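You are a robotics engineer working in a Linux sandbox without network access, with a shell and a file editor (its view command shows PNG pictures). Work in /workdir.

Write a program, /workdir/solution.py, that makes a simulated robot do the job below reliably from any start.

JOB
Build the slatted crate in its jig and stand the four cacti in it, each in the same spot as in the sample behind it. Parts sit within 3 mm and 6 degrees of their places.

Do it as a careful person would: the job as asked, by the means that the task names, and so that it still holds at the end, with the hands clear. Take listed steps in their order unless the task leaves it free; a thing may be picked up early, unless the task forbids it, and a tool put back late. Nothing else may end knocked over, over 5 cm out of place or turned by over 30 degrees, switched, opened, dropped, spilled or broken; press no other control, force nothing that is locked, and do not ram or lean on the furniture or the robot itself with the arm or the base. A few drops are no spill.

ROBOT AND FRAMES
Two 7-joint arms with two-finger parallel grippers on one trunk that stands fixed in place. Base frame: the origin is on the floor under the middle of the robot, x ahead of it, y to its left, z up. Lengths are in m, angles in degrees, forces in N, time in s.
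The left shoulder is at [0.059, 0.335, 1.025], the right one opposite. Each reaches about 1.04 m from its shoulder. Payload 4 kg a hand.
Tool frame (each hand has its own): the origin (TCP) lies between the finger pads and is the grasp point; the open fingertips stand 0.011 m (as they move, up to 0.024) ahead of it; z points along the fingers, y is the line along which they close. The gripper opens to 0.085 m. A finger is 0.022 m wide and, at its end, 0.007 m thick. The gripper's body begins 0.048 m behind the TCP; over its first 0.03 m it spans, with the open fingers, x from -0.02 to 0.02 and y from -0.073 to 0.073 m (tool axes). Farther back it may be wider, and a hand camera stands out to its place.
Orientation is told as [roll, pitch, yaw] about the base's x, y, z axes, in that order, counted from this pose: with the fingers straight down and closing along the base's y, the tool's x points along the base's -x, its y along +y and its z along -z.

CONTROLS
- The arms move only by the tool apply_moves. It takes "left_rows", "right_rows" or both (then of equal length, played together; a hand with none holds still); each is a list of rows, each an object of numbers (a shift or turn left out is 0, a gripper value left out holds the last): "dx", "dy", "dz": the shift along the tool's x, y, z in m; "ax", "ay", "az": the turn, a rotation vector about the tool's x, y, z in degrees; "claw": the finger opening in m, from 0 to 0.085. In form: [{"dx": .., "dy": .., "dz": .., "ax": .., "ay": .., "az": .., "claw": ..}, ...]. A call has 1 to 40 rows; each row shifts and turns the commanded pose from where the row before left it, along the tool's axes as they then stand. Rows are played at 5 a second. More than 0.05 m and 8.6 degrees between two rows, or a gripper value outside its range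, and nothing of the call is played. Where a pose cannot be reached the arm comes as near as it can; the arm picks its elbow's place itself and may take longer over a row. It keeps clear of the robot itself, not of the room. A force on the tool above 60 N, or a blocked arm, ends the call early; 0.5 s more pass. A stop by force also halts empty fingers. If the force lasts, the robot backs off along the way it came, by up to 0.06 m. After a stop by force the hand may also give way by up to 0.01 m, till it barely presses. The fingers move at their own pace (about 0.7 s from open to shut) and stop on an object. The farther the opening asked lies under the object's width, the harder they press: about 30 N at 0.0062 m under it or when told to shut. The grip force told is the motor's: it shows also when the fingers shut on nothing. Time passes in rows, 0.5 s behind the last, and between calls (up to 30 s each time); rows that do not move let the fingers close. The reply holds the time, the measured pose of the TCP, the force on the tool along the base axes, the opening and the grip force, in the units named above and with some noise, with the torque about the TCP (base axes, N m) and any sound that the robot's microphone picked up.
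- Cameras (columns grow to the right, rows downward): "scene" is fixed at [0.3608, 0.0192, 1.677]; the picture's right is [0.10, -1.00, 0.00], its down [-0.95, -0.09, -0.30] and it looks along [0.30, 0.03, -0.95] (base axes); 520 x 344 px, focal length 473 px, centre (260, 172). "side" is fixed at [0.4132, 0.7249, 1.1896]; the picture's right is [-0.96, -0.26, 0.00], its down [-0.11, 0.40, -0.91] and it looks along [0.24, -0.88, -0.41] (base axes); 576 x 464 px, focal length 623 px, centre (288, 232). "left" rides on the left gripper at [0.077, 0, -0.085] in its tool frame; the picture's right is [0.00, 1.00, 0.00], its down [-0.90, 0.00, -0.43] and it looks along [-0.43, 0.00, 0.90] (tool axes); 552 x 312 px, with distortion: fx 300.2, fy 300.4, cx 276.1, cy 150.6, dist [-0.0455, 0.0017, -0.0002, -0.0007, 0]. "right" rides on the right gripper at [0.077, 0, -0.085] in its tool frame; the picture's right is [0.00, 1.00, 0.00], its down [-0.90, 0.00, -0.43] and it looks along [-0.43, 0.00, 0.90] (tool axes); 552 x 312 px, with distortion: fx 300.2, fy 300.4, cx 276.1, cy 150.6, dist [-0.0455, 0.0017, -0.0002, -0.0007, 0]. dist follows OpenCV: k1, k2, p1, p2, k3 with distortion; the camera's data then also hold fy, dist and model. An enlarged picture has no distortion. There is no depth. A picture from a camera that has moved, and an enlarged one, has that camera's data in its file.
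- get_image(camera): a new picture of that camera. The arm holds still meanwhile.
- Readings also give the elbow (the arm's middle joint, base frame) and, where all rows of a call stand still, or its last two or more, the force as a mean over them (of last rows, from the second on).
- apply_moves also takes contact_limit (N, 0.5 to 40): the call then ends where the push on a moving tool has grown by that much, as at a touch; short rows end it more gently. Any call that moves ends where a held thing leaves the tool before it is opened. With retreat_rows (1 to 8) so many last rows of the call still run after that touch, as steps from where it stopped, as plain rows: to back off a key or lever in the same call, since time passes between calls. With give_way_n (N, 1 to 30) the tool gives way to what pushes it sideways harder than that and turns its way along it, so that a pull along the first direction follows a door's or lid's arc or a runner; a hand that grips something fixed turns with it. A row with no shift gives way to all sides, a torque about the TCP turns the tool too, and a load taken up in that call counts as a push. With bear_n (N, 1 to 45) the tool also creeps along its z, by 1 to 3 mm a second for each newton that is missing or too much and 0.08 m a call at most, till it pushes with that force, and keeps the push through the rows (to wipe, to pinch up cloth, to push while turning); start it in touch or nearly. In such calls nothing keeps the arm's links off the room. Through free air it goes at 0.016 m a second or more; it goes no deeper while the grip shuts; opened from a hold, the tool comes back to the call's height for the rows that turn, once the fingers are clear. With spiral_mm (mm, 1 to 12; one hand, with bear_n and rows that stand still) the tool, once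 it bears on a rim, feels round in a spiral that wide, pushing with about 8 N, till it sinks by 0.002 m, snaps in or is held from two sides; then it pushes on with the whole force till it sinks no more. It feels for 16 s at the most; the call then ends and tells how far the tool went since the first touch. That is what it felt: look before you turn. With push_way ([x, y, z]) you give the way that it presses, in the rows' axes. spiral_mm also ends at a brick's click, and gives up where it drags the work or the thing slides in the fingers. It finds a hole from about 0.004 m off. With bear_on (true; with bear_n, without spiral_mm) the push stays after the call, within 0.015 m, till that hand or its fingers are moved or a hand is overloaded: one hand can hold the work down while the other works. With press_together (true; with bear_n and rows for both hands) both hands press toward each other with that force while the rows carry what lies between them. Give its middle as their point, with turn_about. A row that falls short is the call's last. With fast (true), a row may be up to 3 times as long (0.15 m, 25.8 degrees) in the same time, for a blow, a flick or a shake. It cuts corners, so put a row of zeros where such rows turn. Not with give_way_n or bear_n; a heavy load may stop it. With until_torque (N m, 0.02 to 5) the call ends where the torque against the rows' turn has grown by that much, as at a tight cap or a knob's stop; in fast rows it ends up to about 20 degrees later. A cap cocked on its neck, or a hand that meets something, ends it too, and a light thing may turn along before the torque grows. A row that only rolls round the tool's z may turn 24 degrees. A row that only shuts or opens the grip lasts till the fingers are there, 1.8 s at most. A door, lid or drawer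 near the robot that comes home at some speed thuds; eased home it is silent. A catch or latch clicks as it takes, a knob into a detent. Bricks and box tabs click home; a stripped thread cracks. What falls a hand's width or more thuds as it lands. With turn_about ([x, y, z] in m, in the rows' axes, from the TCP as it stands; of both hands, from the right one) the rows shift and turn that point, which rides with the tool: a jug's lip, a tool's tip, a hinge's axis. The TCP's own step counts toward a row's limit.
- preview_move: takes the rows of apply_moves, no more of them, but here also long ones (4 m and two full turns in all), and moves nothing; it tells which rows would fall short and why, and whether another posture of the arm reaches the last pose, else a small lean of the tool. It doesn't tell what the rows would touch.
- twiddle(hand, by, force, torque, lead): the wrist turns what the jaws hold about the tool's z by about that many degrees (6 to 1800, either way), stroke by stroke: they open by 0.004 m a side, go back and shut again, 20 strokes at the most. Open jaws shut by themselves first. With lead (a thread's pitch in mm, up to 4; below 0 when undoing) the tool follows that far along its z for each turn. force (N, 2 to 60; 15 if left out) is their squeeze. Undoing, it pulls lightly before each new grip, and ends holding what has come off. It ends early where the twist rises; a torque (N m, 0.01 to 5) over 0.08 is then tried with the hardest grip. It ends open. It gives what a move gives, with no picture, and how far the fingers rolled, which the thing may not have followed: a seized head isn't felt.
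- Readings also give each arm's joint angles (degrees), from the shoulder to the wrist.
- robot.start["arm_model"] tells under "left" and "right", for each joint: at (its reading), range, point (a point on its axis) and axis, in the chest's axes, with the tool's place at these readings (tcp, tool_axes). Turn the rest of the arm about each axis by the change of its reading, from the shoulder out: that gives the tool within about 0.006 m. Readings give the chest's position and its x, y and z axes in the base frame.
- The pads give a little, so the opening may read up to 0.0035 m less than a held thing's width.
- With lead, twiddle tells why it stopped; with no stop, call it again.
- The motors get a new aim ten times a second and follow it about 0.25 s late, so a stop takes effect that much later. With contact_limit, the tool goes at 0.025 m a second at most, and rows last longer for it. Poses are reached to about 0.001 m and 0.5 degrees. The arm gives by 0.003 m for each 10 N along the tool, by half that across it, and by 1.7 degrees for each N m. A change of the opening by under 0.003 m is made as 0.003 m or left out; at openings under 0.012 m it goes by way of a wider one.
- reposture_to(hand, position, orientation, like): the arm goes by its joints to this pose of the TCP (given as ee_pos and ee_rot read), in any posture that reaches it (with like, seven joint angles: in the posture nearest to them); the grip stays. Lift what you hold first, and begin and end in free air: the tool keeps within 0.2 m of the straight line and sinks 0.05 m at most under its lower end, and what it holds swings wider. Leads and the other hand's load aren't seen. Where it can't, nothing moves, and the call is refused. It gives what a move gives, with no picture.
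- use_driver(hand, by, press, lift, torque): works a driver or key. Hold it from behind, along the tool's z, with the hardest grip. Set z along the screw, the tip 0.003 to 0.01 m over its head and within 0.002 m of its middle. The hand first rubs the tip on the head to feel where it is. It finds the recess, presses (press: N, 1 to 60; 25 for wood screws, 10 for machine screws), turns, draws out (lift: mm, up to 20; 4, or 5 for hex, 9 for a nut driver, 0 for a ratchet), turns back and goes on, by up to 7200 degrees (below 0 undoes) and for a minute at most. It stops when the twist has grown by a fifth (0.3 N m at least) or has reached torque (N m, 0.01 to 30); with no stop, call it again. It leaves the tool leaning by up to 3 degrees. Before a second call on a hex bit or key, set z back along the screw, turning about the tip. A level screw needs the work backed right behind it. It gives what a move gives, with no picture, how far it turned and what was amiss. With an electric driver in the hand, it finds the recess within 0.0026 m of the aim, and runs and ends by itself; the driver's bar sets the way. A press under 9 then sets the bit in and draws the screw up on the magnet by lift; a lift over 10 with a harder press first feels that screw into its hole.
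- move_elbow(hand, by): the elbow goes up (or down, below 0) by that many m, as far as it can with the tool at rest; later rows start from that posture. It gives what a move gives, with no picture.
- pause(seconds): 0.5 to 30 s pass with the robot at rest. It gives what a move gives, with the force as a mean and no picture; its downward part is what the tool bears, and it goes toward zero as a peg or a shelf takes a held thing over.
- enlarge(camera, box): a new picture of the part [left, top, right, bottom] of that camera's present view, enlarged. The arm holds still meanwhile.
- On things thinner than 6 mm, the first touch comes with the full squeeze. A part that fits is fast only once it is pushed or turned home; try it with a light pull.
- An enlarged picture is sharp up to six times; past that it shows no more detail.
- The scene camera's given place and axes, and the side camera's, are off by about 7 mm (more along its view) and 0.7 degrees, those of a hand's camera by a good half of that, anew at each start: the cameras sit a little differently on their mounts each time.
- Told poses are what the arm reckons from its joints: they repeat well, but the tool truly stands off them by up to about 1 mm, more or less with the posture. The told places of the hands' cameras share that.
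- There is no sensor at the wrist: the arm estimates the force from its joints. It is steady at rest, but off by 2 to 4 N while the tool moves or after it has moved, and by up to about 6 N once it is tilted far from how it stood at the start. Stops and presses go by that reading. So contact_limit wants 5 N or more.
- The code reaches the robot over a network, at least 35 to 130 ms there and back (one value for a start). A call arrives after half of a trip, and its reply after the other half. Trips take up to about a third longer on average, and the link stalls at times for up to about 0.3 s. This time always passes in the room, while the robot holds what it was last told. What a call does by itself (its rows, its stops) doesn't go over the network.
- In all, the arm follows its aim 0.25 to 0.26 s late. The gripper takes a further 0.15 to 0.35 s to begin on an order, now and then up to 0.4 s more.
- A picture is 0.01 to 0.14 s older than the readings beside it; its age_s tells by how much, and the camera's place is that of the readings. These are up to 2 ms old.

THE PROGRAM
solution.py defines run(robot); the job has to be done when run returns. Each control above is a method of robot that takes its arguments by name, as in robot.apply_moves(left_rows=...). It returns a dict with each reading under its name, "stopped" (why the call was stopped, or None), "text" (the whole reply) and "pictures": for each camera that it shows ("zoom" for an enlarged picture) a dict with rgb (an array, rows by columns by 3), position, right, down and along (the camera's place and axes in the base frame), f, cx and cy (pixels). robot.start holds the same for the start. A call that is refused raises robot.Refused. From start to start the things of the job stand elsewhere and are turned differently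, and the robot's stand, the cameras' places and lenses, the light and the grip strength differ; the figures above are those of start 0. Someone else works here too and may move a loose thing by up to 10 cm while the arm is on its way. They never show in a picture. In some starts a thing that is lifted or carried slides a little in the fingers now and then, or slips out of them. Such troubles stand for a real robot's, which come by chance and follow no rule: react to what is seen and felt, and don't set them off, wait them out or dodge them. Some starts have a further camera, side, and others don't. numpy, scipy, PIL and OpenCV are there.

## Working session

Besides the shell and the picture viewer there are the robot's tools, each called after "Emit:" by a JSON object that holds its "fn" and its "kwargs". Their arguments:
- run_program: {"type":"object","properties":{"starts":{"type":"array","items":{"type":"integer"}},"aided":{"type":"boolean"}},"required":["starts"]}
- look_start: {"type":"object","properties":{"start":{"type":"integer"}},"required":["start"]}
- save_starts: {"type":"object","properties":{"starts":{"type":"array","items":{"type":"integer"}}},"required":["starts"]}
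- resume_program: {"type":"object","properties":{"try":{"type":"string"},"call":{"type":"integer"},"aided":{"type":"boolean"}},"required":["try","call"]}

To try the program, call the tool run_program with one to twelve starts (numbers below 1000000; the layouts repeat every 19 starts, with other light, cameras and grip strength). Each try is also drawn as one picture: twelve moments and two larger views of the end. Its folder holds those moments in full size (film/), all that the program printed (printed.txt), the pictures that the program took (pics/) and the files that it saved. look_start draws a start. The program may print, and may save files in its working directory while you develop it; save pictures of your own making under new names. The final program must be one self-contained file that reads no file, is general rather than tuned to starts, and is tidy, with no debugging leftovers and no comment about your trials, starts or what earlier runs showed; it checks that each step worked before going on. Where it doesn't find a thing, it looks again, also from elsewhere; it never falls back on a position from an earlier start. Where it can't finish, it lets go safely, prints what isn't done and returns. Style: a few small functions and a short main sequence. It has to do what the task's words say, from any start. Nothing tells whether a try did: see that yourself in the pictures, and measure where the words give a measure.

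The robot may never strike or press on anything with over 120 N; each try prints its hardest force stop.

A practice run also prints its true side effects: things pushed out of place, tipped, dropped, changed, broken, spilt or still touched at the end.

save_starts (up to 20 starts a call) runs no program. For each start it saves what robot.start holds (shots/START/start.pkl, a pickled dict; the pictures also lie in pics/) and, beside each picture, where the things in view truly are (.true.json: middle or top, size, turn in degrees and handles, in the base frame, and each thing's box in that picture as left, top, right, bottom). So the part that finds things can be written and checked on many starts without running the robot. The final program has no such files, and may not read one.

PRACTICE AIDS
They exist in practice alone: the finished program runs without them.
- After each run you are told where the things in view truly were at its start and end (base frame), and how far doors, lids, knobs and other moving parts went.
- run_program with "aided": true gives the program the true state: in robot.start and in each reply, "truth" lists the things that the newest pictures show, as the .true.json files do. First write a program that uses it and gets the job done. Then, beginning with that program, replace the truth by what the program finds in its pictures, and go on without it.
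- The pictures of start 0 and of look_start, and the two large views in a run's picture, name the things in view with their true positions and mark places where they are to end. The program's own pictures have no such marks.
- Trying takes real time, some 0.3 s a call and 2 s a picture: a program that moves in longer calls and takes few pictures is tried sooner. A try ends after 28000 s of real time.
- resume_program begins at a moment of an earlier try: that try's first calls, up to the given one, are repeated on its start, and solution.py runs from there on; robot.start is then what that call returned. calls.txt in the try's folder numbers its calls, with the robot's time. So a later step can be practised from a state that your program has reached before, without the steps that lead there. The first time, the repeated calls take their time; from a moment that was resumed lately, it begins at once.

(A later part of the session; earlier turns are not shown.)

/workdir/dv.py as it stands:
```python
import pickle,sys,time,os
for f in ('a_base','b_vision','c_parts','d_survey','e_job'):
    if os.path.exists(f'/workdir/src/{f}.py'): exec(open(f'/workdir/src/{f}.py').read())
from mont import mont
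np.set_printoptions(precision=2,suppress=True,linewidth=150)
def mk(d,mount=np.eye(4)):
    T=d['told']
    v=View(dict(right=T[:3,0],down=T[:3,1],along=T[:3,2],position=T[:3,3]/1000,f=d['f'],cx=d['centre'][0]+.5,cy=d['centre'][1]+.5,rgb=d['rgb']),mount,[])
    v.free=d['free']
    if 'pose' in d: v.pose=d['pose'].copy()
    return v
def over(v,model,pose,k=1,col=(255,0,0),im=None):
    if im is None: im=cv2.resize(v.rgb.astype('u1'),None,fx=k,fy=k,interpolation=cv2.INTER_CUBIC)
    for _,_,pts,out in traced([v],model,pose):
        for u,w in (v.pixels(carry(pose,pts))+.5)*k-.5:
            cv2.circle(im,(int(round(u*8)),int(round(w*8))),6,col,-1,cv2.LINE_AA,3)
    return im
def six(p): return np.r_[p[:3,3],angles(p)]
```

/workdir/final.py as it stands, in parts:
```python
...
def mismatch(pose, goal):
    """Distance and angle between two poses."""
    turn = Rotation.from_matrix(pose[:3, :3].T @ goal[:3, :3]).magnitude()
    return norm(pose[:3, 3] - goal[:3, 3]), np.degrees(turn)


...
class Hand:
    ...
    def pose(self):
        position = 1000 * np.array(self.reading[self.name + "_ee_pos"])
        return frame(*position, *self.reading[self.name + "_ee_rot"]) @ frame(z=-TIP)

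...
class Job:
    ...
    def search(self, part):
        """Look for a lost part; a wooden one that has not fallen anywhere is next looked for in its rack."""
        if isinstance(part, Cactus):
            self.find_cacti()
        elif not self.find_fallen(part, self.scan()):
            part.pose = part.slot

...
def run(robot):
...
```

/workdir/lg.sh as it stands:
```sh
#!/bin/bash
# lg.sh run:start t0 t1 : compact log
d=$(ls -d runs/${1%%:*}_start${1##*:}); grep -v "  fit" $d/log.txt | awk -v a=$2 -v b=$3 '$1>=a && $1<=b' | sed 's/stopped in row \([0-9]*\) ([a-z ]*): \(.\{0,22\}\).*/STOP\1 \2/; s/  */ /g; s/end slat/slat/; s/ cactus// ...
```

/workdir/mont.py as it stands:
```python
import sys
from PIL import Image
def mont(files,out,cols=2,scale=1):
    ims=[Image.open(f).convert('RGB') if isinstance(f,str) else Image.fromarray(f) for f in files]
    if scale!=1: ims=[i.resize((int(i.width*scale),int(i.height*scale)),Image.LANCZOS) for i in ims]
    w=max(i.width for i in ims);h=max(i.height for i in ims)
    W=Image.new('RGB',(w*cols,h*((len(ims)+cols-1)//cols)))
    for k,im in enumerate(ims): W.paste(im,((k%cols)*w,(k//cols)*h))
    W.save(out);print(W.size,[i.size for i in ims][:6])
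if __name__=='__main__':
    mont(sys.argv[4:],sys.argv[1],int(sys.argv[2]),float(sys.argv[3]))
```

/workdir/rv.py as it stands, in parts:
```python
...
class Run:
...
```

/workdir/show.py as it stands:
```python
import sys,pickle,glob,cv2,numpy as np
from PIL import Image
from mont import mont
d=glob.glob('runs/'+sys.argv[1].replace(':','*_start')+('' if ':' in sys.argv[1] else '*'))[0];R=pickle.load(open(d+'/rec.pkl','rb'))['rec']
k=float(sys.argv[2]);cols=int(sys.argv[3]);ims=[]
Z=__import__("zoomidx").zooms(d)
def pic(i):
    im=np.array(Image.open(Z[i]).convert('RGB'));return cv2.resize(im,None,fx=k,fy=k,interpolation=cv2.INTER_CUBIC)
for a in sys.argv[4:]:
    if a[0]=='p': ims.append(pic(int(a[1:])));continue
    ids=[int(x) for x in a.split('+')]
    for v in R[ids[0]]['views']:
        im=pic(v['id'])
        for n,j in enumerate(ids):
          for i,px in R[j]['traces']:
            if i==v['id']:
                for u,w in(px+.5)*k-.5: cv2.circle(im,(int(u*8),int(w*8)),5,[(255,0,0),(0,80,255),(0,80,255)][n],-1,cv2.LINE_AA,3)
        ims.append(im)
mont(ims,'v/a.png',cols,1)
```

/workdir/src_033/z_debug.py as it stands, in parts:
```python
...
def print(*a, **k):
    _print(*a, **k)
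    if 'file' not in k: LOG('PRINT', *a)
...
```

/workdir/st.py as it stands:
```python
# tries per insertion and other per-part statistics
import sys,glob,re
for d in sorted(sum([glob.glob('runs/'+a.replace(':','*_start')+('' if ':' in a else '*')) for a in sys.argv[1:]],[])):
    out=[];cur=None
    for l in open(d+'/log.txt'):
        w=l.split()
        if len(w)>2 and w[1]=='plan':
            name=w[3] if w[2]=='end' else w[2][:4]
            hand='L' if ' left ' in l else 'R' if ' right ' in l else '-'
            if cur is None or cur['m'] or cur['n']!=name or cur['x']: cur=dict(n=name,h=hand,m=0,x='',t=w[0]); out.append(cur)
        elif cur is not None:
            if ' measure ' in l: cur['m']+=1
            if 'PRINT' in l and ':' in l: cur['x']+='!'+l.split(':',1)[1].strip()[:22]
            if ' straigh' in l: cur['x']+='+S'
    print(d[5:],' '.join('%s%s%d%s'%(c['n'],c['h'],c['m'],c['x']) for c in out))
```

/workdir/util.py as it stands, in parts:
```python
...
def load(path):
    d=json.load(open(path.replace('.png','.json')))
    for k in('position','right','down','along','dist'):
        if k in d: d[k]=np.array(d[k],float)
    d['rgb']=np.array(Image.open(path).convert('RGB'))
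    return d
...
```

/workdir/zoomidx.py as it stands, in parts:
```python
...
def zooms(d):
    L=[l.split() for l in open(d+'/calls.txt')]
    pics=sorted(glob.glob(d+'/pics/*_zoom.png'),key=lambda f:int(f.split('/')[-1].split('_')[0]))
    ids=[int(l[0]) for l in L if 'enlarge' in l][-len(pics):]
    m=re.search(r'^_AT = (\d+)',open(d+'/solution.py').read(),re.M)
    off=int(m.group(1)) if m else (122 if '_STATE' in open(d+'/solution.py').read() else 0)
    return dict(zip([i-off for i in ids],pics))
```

```bash
cd /workdir; cp -r src src_033; python3 st.py 033; grep -h "END\|MOVED" runs/033_*/log.txt | cut -c1-150; grep -n "PRINT\|REFUSED" runs/033_*/log.txt; for s in 21 22 24 25; do grep -m1 best_order runs/033_start$s/log.txt; done
```

```text
033_start21 sideR3 sideR3 slatL6 slat-0 clusL0 slatL6 sideL0 slatL6 sideR0 slatL6 slatL6 slatL6 barrL3 coluR3 clusL3 sagu-3
033_start22 sideR6 sideR3 slatL0!the fingers did not ge slatL9 slatL6!it slipped out of the  slatL9 slatL6 sideL0 slatL12!it has turned too far  slatL27 sideL0 slatL6 slatL6 barrL3 coluL6 clusL3 saguL3 saguL6
033_start24 sideR3 sideR3 slat-0 coluL0 slatL6 sideL0 slatL12 sideL0 slatL6 sideL0 slatL48 slatL6 slatL6 barrL3 coluL3 clusR3 saguL3
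033_start25 sideR3 sideR3 slatR6 slatL6 sideL0 slatR9 slatL6 slatL6 slatL6 barrR3 coluR9 clusR45!it has turned too far  clusR3 saguR3
  420 MOVED big potted cluster cactus [528.  21. 822.] [528.  21. 770.] tilt 1
 1032 MOVED big potted saguaro cactus [527.  11. 822.] [528.  10. 777.] tilt 0
 1130 END [(' side', [0.722, 0.009, 0.773], 0), ('floor', [0.678, 0.009, 0.742], 0), (' side', [0.634, 0.01, 0.773], 0)]
 1343 END [(' side', [0.723, 0.059, 0.773], 0), ('floor', [0.679, 0.059, 0.742], 0), (' side', [0.635, 0.059, 0.773], 0)]
  354 MOVED big potted column cactus [527.  61. 823.] [528.  61. 772.] tilt 0
 1233 END [(' side', [0.723, 0.059, 0.773], 0), ('floor', [0.679, 0.059, 0.742], 0), (' side', [0.635, 0.059, 0.773], 0)]
 1046 MOVED big potted cluster cactus [526. -40. 815.] [527. -41. 770.] tilt 1
 1218 END [(' side', [0.722, -0.041, 0.773], 0), ('floor', [0.678, -0.041, 0.742], 0), (' side', [0.634, -0.041, 0.773], 0)]
runs/033_start22/log.txt:70:  340 PRINT end slat: the fingers did not get hold of it
runs/033_start22/log.txt:119:  451 PRINT end slat: it slipped out of the fingers
runs/033_start22/log.txt:211:  680 PRINT end slat: it has turned too far in the fingers
runs/033_start25/log.txt:351: 1036 PRINT cluster cactus: it has turned too far in the fingers
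  132 best_order ('saguaro', 'column', 'barrel', 'cluster') 0.31893957625284886
  138 best_order ('saguaro', 'column', 'barrel', 'cluster') 0.3932073907004425
  141 best_order ('saguaro', 'column', 'barrel', 'cluster') 0.391329139689621
  139 best_order ('saguaro', 'column', 'barrel', 'cluster') 0.517407052266255
```

```bash
cd /workdir && cat > lg2.py <<'E'
# compact log with only the best of each three measure fits
import sys,re,subprocess
out=subprocess.run(['./lg.sh']+sys.argv[1:4]+['L[0-9]* sight\\|lean'],capture_output=True,text=True).stdout.split('\n'); buf=[]
for l in out:
    if ' measure ' in l:
        buf.append(l)
        if len(buf)==3: print(re.sub(r' measure \[\d+, \d+\]',' m',max(buf,key=lambda l:float(l.split('] ')[2].split()[0])))); buf=[]
    else: print(l.replace('the force on the tool',''))
E
python3 lg2.py 033:22 315 345; echo; python3 lg2.py 033:22 400 470; echo; python3 lg2.py 033:22 640 800
```

```text
 315 L27 judge [222, 224] side d [-0.3 0.2 -0.2 0.2 0 0.1] 0.97 [729.5 59.7 806.7 0.2 0 -89.9] true [722. 60. 773.] top 807 yaw -89.0 tilt 0
 315 state 224 slat
 315 plan slat 0.7 left [0 6. 179.5] [0 6. 180.] 3 [678.9 1.4 757.3] 0.1s
 332 L32 look_ov [231] slat d [1.9 0 0.1 0 0 0.3] 0.93 [630.6 208.3 744.6 0 0 -0.2] true [626. 209. 744.] top 754 yaw -90.0 tilt 0
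 336 #233 l 8 [630.3 208.7 767.4] F [0.4, -0.9, 1.5] w 14.0 g 0.0 
 337 #234 l [630.3 208.6 767.5] F [0.6, -0.8, 1.9] w 9.9 g 26.9 
 339 #235 l [630.3 208.5 767.5] F [0.8, -1.4, 1.4] w 14.4 g 0.0 
 340 PRINT slat: the fingers did not get hold of it
 340 state 236 slat
 340 plan slat 0.7 left [0 6. 179.8] [0 6. 180.] 3 [678.9 1.4 757.3] 0.1s
 343 L33 look_ov [239] slat d [0.2 0.3 0.1 0 0 0 ] 0.93 [630.8 208.7 744.6 0 0 -0.2] true [626. 209. 745.] top 754 yaw -90.0 tilt 0


 412 L56 look_ov [281] slat d [-0.5 0.9 0 0 0 0.3] 0.99 [742.2 208.4 744.5 0 0 -0.2] true [740. 209. 744.] top 754 yaw -90.0 tilt 0
 416 #283 l 8 [742.8 208.7 768.1] F [1.8, 0.2, -0.3] w 12.7 g 0.1 
 417 #284 l [742.5 208.5 768.4] F [2.3, 0.3, 0.6] w 2.8 g 22.1 
 440 L59 m slat d [2.1 0.5 -0.2 0 0.7 0 ] 0.70 [675.8 118.2 822.3 -0.1 -1. -0.1] true [677. 118. 823.] top 832 yaw -90.0 tilt 0
 444 #299 l 7 [682.8 117.1 833.2] F [0.2, 0.9, 1.9] w 2.8 g 21.6 
 448 L64 m slat d [-1.2 0.2 1.6 0 -0.2 0 ] 0.74 [678.6 117.3 824.4 -0.1 0.2 0 ] true [680. 117. 823.] top 833 yaw -90.0 tilt 1
 451 #305 l 7 [682.2 117.3 800.5] F [2.2, -1.0, 2.1] w 0.0 g 21.3 STOP13 the held thing left th
 451 PRINT slat: it slipped out of the fingers
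 451 state 305 slat
 451 plan slat 0.0 left [0 6. 180.] [0 6. 180.] 3 [679. 117.4 757.3] 0.1s
 464 L67 look_ov [311] slat d [4.6 -0.3 0.2 0 0.1 -0.2] 0.64 [683.6 117.1 757.5 0 0.1 -0.3] true [678. 118. 758.] top 767 yaw -90.0 tilt 0
 468 #313 l 8 [683.4 116.9 781.4] F [0.8, -1.2, 0.8] w 14.0 g 0.0 
 469 #314 l [683.4 116.9 781.5] F [0.9, -1.1, 1.0] w 2.8 g 22.1 


 659 L114 m slat d [1.7 0.3 0.3 0 0 0 ] 0.80 [676.7 118.1 822.9 0 0 0.1] true [678. 118. 823.] top 832 yaw -90.0 tilt 0
 662 #429 l 7 [682.3 117.2 832.2] F [1.2, 1.1, 2.2] w 2.8 g 21.8 
 666 L119 m slat d [0.2 0.1 0.3 0 1.9 0 ] 0.80 [679. 117.1 823.2 0 -1.9 0 ] true [679. 117. 758.] top 767 yaw -90.0 tilt 0
 669 #435 l 7 [682.8 117.3 820.9] F [1.0, -1.3, 3.0] w 2.8 g 21.5 STOP9  
 675 L126 m slat d [-2.5 0.2 -4.7 0 -0.5 0 ] 0.74 [683.3 117.3 818.2 0.2 -11.6 -0.3] true [681. 117. 824.] top 851 yaw -91.0 tilt 28
 680 L131 m slat d [1.9 0.3 2.9 0 -0.6 0 ] 0.67 [679. 117.6 825.5 -0.1 -9.2 0.3] true [679. 117. 758.] top 767 yaw -90.0 tilt 0
 680 PRINT slat: it has turned too far in the fingers
 693 #450 l 6 [736.1 245.2 776. ] F [2.8, 0.2, 2.7] w 2.8 g 22.0 
 696 #452 l [722.3 247.1 782.6] F [2.4, 0.7, 0.4] w 12.7 g 0.1 
 698 state 453 slat
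 698 plan slat 0.0 left [0 6. 179.5] [0 6. 180.] 3 [679. 117.4 776.3] 0.0s
 715 L132 look_ov [461] slat d [0 -0.8 0 0 0 0.2] 0.69 [743.1 242.6 744.5 0 0 -0.3] true [721. 244. 745.] top 754 yaw -90.0 tilt 8
 719 #463 l 8 [743.3 242.7 768.5] F [1.7, 0.6, 2.7] w 12.7 g 0.1 
 720 #464 l [743.7 244.2 769.3] F [2.4, 3.4, 4.3] w 2.8 g 22.6 
 743 L135 m slat d [1.5 0.1 0.6 0 -1.3 0 ] 0.50 [675.8 118.4 823.6 0 1.3 -0.1] true [679. 117. 758.] top 767 yaw -90.0 tilt 0
 747 #479 l 7 [682. 117. 833.8] F [1.5, -0.7, 2.6] w 2.8 g 22.3 
 751 L140 m slat d [1.6 -0.2 1.6 0 -3.9 0 ] 0.48 [676.8 117.2 825. -0.1 3.8 -0.3] true [679. 117. 758.] top 767 yaw -90.0 tilt 0
 755 L146 m slat d [-4.5 0 -4.8 0 1. 0 ] 0.49 [680. 117. 821.3 -0.1 12.8 -0.3] true [679. 117. 758.] top 767 yaw -90.0 tilt 0
 759 #491 l 7 [683.4 117.7 832.2] F [3.6, 1.5, 3.6] w 2.8 g 22.4 
 763 L151 m slat d [-1. 0.1 -2. 0 -0.9 0 ] 0.55 [677.6 117.5 821.6 0.1 11.2 0.2] true [679. 117. 758.] top 767 yaw -90.0 tilt 0
 767 L155 m slat d [5.4 0 -0.8 0 -2. 0 ] 0.47 [672.8 118.4 821. -0.2 12.9 -0.3] true [679. 117. 758.] top 767 yaw -90.0 tilt 0
 772 L162 m slat d [6.7 0.1 2.7 0 -1.7 0 ] 0.54 [673.7 117.5 824.1 0.2 -8. -0.3] true [679. 117. 758.] top 767 yaw -90.0 tilt 0
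 776 L165 m slat d [5.6 0 1.3 0 3.3 0 ] 0.76 [673.2 117.3 822.9 0.2 -3.5 0.2] true [674. 117. 824.] top 838 yaw -90.0 tilt 7
 781 L172 m slat d [1.5 0 3.1 0 -3.6 0 ] 0.74 [678.8 117.3 823.5 0 -6.4 0 ] true [679. 117. 824.] top 836 yaw -90.0 tilt 3
 784 #518 l 7 [697.6 116.2 832.9] F [2.2, 0.5, 3.1] w 2.8 g 22.1 
 788 L175 m slat d [0.5 0 -0.4 0 -0.1 0 ] 0.64 [678. 116.6 822.3 -0.1 0 -0.1] true [679. 117. 758.] top 767 yaw -90.0 tilt 0
 792 #524 l 7 [697.7 116.5 803.2] F [2.2, 1.5, 3.0] w 2.8 g 22.7 
 794 #525 l 7 [698.3 116.8 798.4] F [0.9, 3.0, 8.0] w 2.8 g 22.1 
 797 #527 l [698.8 116.8 798.7] F [2.3, 2.0, 2.2] w 12.7 g 0.0 
```

```bash
cd /workdir && python3 show.py 033:22 0.8 3 119 126 131 132 135 | tail -1
```

```text
(1326, 756) [(442, 252), (442, 252), (442, 252), (442, 252), (442, 252), (442, 252)]
```

View /workdir/v/a.png

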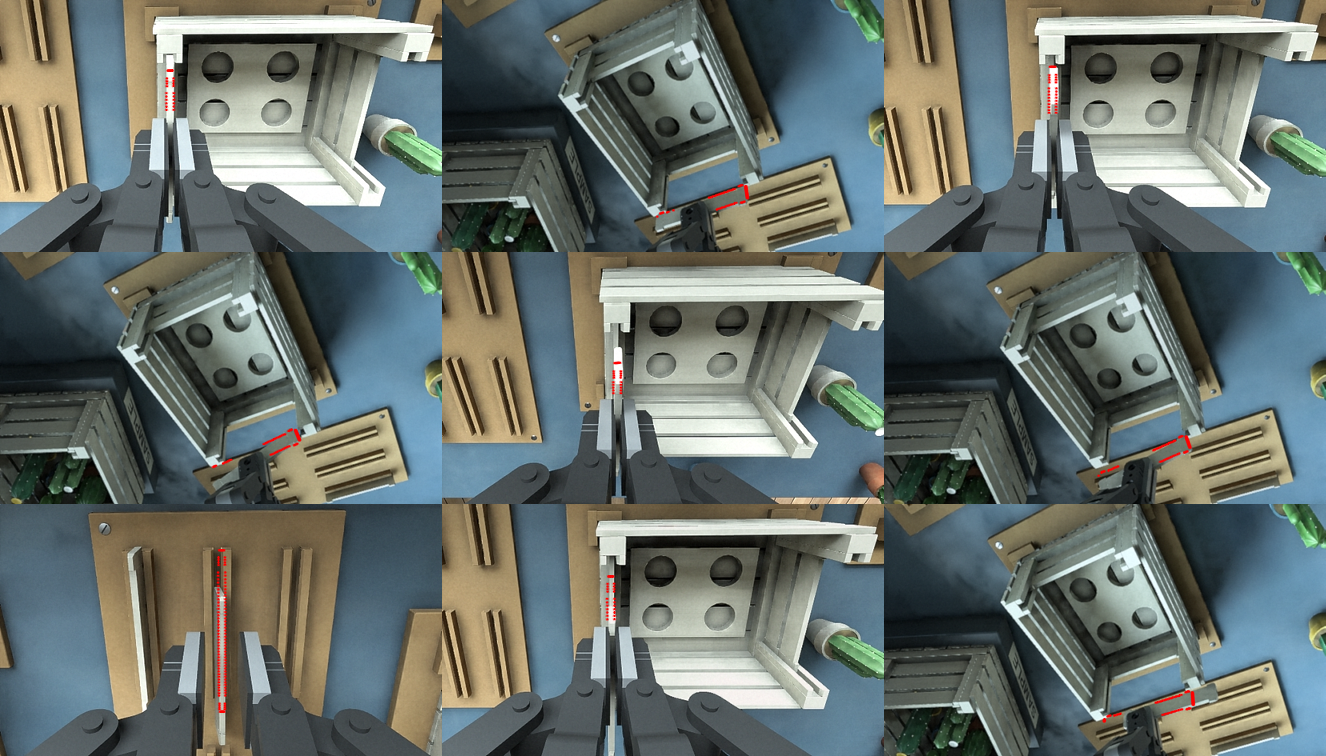

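```bash
cd /workdir && cat > t53.py <<'E'
# slat in-hand fits against the truth
import sys
from rv import *
def cases(pat):
    for d in sorted(glob.glob('runs/'+pat+'_start*')):
        if not os.path.exists(d+'/rec.pkl'): continue
        r=Run.__new__(Run); r.d=d; r.rec=rec=pickle.load(open(d+'/rec.pkl','rb'))['rec']; r.Z=__import__('zoomidx').zooms(d)
        L={int(l.split()[1][1:]):l for l in open(d+'/log.txt') if len(l.split())>2 and l.split()[2]=='measure' and 'end slat' in l}
        groups={}
        for i in sorted(L): groups.setdefault(tuple(v['id'] for v in rec[i]['views']),[]).append(i)
        for g in groups.values():
            i=g[0]; sc=[float(re.search(r'\] (-?\d\.\d\d) \[',L[j]).group(1)) for j in g]
            k=int(np.argmax([s-0.005*mismatch(rec[j]['pose'],rec[i]['guess'])[1] for s,j in zip(sc,g)]))
            R=rec[g[k]]; xs=[x for x in R['truth'] or [] if 'end slat' in x['name'] and x['centre'][2]>0.81]
            if xs: yield r,i,R,sc[k],xs[0]
import re
def err(pose,x):
    return pose[:3,3]-1000*np.array(x['centre']), np.degrees(np.arccos(min(1,pose[2,2])))-x['tilt']
if __name__=='__main__':
    A=[]
    for r,i,R,sc,x in cases(sys.argv[1]):
        e,t=err(R['pose'],x); A.append([*e,t,sc])
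        if abs(t)>3.5 or abs(e[0])>3.5 or abs(e[2])>4: print(r.d[5:],i,e,'dt %.1f tilt %d sc %.2f'%(t,x['tilt'],sc),'y',x['centre'][1])
    A=np.array(A); print(len(A),np.median(A,0),np.percentile(abs(A-np.median(A,0)),[68,95],axis=0))
E
python3 t53.py '02[478]'; python3 t53.py 033; python3 lg2.py 033:24 640 830 | cut -c1-140
```

```text
027_start10 111 [6.   0.2  1.63] dt -1.3 tilt 3 sc 0.72 y -0.048
027_start16 42 [ 4.21  1.41 -0.74] dt 2.0 tilt 0 sc 0.79 y 0.001
027_start16 47 [ 4.89  1.1  -0.54] dt -0.7 tilt 2 sc 0.79 y 0.001
027_start16 52 [ 4.15  1.39 -0.21] dt 0.3 tilt 2 sc 0.83 y 0.0
027_start16 57 [ 4.15  0.68 -0.36] dt 0.1 tilt 2 sc 0.83 y 0.001
027_start16 62 [ 4.86  1.23 -0.05] dt 0.1 tilt 1 sc 0.83 y 0.001
027_start16 67 [ 4.64  0.93 -0.37] dt 0.1 tilt 1 sc 0.81 y 0.002
027_start16 72 [4.17 0.26 0.76] dt 0.3 tilt 0 sc 0.74 y 0.001
027_start16 77 [ 4.02 -0.33  0.82] dt 2.5 tilt 0 sc 0.71 y 0.001
027_start16 82 [ 4.69  1.11 -1.26] dt 2.2 tilt 0 sc 0.71 y 0.002
027_start16 87 [ 4.63  1.24 -0.17] dt 1.1 tilt 0 sc 0.74 y 0.002
027_start16 92 [ 3.99  0.13 -0.39] dt 2.4 tilt 1 sc 0.87 y 0.0
027_start16 97 [4.12 1.14 0.21] dt 1.2 tilt 1 sc 0.92 y 0.0
027_start16 102 [ 4.49 -0.65  0.37] dt 0.9 tilt 1 sc 0.66 y 0.001
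027_start16 107 [ 4.72  0.3  -0.08] dt -0.4 tilt 1 sc 0.65 y 0.001
027_start16 112 [ 4.13  0.59 -0.51] dt 1.8 tilt 0 sc 0.73 y 0.002
027_start16 117 [ 4.7   1.18 -0.63] dt 1.2 tilt 0 sc 0.71 y 0.002
027_start16 122 [4.01 0.29 0.18] dt -0.2 tilt 1 sc 0.84 y 0.0
027_start16 127 [ 3.91 -0.06  1.04] dt -0.7 tilt 1 sc 0.85 y 0.0
028_start12 30 [ 0.53  0.58 -0.81] dt 4.5 tilt 0 sc 0.50 y -0.048
028_start13 74 [-0.57  0.97  3.49] dt 5.5 tilt 3 sc 0.75 y 0.002
028_start13 115 [-0.63  0.81  2.33] dt 4.0 tilt 1 sc 0.79 y 0.117
028_start13 120 [-0.3   1.54  4.63] dt 1.6 tilt 6 sc 0.75 y 0.117
028_start13 125 [-1.92  0.9   6.16] dt -10.3 tilt 13 sc 0.78 y 0.118
028_start13 130 [-1.14  1.53  6.67] dt -10.2 tilt 11 sc 0.74 y 0.117
028_start15 189 [-3.63 -0.3   1.14] dt 1.0 tilt 6 sc 0.72 y 0.07
028_start15 204 [-0.39 -1.29 -2.1 ] dt -6.3 tilt 17 sc 0.54 y 0.069
192 [-0.13  0.13  0.66  0.36  0.78] [[1.03 0.98 0.92 1.21 0.1 ]
 [4.32 1.9  2.07 2.84 0.25]]
033_start22 124 [ 2.31  0.26 -5.82] dt -16.4 tilt 28 sc 0.74 y 0.117
033_start22 129 [ 1.02  0.63 -3.53] dt -6.8 tilt 16 sc 0.67 y 0.117
033_start22 135 [18.81  0.41  0.6 ] dt 1.3 tilt 0 sc 0.50 y 0.118
033_start22 140 [16.75  0.16 -1.  ] dt -1.2 tilt 5 sc 0.48 y 0.117
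033_start22 145 [15.95  0.08 -0.94] dt -0.7 tilt 5 sc 0.47 y 0.117
033_start22 150 [15.64  0.46 -3.39] dt 5.2 tilt 6 sc 0.55 y 0.117
033_start22 155 [10.81  0.44 -4.  ] dt 6.9 tilt 6 sc 0.47 y 0.118
033_start22 160 [5.74 0.51 0.07] dt 1.0 tilt 7 sc 0.54 y 0.117
033_start22 165 [-0.77  0.3  -1.07] dt -3.5 tilt 7 sc 0.76 y 0.117
033_start24 109 [-2.54 -0.3  -0.32] dt 5.6 tilt 2 sc 0.66 y 0.118
033_start24 114 [-2.8   0.01 -1.8 ] dt 4.4 tilt 2 sc 0.72 y 0.117
033_start24 139 [-2.98  0.63  1.07] dt 3.6 tilt 2 sc 0.70 y 0.117
033_start24 149 [-2.82 -0.25 -1.18] dt 3.6 tilt 1 sc 0.69 y 0.118
033_start24 159 [-1.36 -0.23 -3.08] dt -6.7 tilt 9 sc 0.68 y 0.118
033_start24 164 [-1.8   0.36 -1.25] dt -4.1 tilt 6 sc 0.72 y 0.117
80 [-0.98  0.34  0.16  0.19  0.75] [[ 1.12  0.39  1.07  1.44  0.11]
 [12.03  0.84  3.26  5.5   0.21]]
 651 #410 l 8 [729.2 64.5 807.3] F [1.1, 0.4, 0.5] w 24.0 g 0.0 
 653 #411 l [729. 64.5 808.5] F [0.9, 0.7, 0.5] w 3.1 g 22.8 
 654 #412 l [729. 64.7 807.6] F [0.9, 0.6, 0.4] w 12.7 g 0.1 
 664 state 420 slat
 664 plan slat 0.0 left [0 6. 179.9] [0 6. 179.9] 3 [677.9 117.6 776.4] 0.0s
 678 L101 look_ov [427] slat d [0 -0.9 0.4 0 0.1 0 ] 0.98 [740.6 244.1 744.9 0 0.1 0 ] true [740. 245. 744.] top 754 yaw -90.0 tilt 0
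 682 #429 l 8 [741. 243.9 768. ] F [1.7, 0.0, 1.8] w 12.7 g 0.0 
 684 #430 l [741. 243.9 768.1] F [1.7, -0.1, 1.9] w 2.9 g 22.9 
 707 L104 m slat d [1.3 -0.4 1.2 0 1.8 0 ] 0.65 [676.6 119.2 823.9 0 -1.8 0 ] true [678. 119. 823.] top 832 yaw -90.0 tilt 0
 711 #445 l 7 [680.5 116.2 831.9] F [2.3, 1.4, 0.5] w 2.9 g 23.3 
 715 L110 m slat d [0.1 0 -1.7 0 2.5 0 ] 0.66 [676.5 117.7 821.7 0.2 7.6 -0.4] true [679. 118. 822.] top 832 yaw -90.0 tilt 2
 719 L114 m slat d [-1.3 0 -1.5 0 1.2 0 ] 0.72 [676.2 117. 820.2 0.2 6.4 0 ] true [679. 117. 822.] top 832 yaw -90.0 tilt 2
 724 #457 l 7 [680.2 117.2 836.4] F [1.0, 1.2, 4.8] w 2.9 g 23.3 
 729 L119 m slat d [2.1 -0.3 2.1 0 4.8 0 ] 0.62 [678.1 118.4 824.6 0.2 -4.9 0.2] true [679. 117. 757.] top 767 yaw -90.0 tilt 0
 733 L124 m slat d [-0.2 -0.3 0.3 0 -0.3 0 ] 0.60 [678. 118.1 825. -0.3 -4.4 0.3] true [679. 117. 757.] top 767 yaw -90.0 tilt 0
 738 #470 l 7 [681.1 115.9 831.3] F [2.3, 0.4, 1.9] w 2.9 g 23.1 
 742 L130 m slat d [-1.5 -0.4 -3.1 0 6.2 0 ] 0.63 [677.8 117.6 819.8 0.2 3.5 0 ] true [679. 117. 758.] top 767 yaw -90.0 tilt 0
 745 L134 m slat d [0.6 -0.1 3.5 0 5.6 0 ] 0.62 [678.2 117.2 823.3 -0.1 -1.6 -0.5] true [679. 117. 758.] top 767 yaw -90.0 tilt 0
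 749 L140 m slat d [0.5 -0.1 -1. 0 4.2 0 ] 0.70 [677. 117.6 822.1 -0.1 5.6 -0.2] true [679. 117. 758.] top 767 yaw -90.0 tilt 0
 754 L144 m slat d [0.1 -0.3 0.8 0 5.1 0 ] 0.61 [678.8 118. 823.5 0.2 -5.2 0 ] true [679. 117. 758.] top 767 yaw -90.0 tilt 0
 758 L150 m slat d [0 -0.1 -2.4 0 5. 0 ] 0.69 [677.2 117.7 820.8 -0.1 4.6 -0.1] true [679. 117. 758.] top 767 yaw -90.0 tilt 0
 763 L155 m slat d [-0.1 0 -2.3 0 5.4 0 ] 0.62 [677.7 117. 820.9 0.2 4.6 0 ] true [679. 117. 758.] top 767 yaw -90.0 tilt 0
 768 L161 m slat d [0.7 -0.3 4.2 0 -0.6 0 ] 0.69 [679.5 118. 827.3 -0.1 -9.3 0 ] true [679. 117. 758.] top 767 yaw -90.0 tilt 0
 772 #507 l 7 [677.7 117. 834.3] F [3.5, 0.6, 1.1] w 2.9 g 23.4 
 776 L164 m slat d [1.7 0 0.9 0 1.8 0 ] 0.72 [678.2 117.4 823.8 -0.2 -1.9 0.1] true [679. 117. 758.] top 767 yaw -90.0 tilt 0
 778 #513 l 7 [678.7 117.3 835.4] F [3.0, 1.1, 0.2] w 2.9 g 22.3 STOP6  
 783 L171 m slat d [1.9 -0.1 1.3 0 1.3 0 ] 0.64 [677.8 117.4 824.8 0 -12.9 0.3] true [679. 117. 758.] top 767 yaw -91.0 tilt 0
 788 L174 m slat d [0.8 -0.4 1.4 0 2.2 0 ] 0.67 [677. 118. 824.4 0.1 -2. -0.2] true [679. 118. 824.] top 836 yaw -90.0 tilt 3
 792 #526 l 7 [680.3 116.8 835.8] F [1.8, 1.3, 1.3] w 2.9 g 23.2 
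 796 L179 m slat d [0 -0.1 -0.6 0 -0.7 0 ] 0.70 [677. 117. 822.3 -0.2 0.8 -0.3] true [679. 117. 823.] top 833 yaw -90.0 tilt 1
 799 #532 l 7 [681. 116.2 806.5] F [1.9, 0.6, 1.6] w 2.9 g 22.4 
 801 #533 l 7 [681.7 116.4 802.5] F [1.5, 1.1, 7.9] w 2.9 g 23.0 
 804 #535 l [681.6 116.1 803.6] F [2.0, 0.8, 1.0] w 12.7 g 0.0 
 808 L184 judge [538, 540] slat d [0.8 -0.4 -0.3 0 -0.2 -0.1] 0.72 [678.6 117.3 776.1 0 -0.2 -0.2] true [679. 117. 758.] top 767 yaw -90.0 t
 808 state 540 slat
 808 plan slat 0.1 left [0 6. 179.9] [0 6. 179.9] 3 [677.7 1.6 795.4] 0.0s
 827 L189 look_ov [548] slat d [-0.3 -0.8 0.4 0 0.1 0 ] 0.98 [626.4 280.4 744.9 0 0.1 0 ] true [626. 281. 744.] top 754 yaw -90.0 tilt 0
 830 #550 l 8 [626.8 280.4 768.3] F [4.0, 0.6, 1.2] w 12.7 g 0.0 
```

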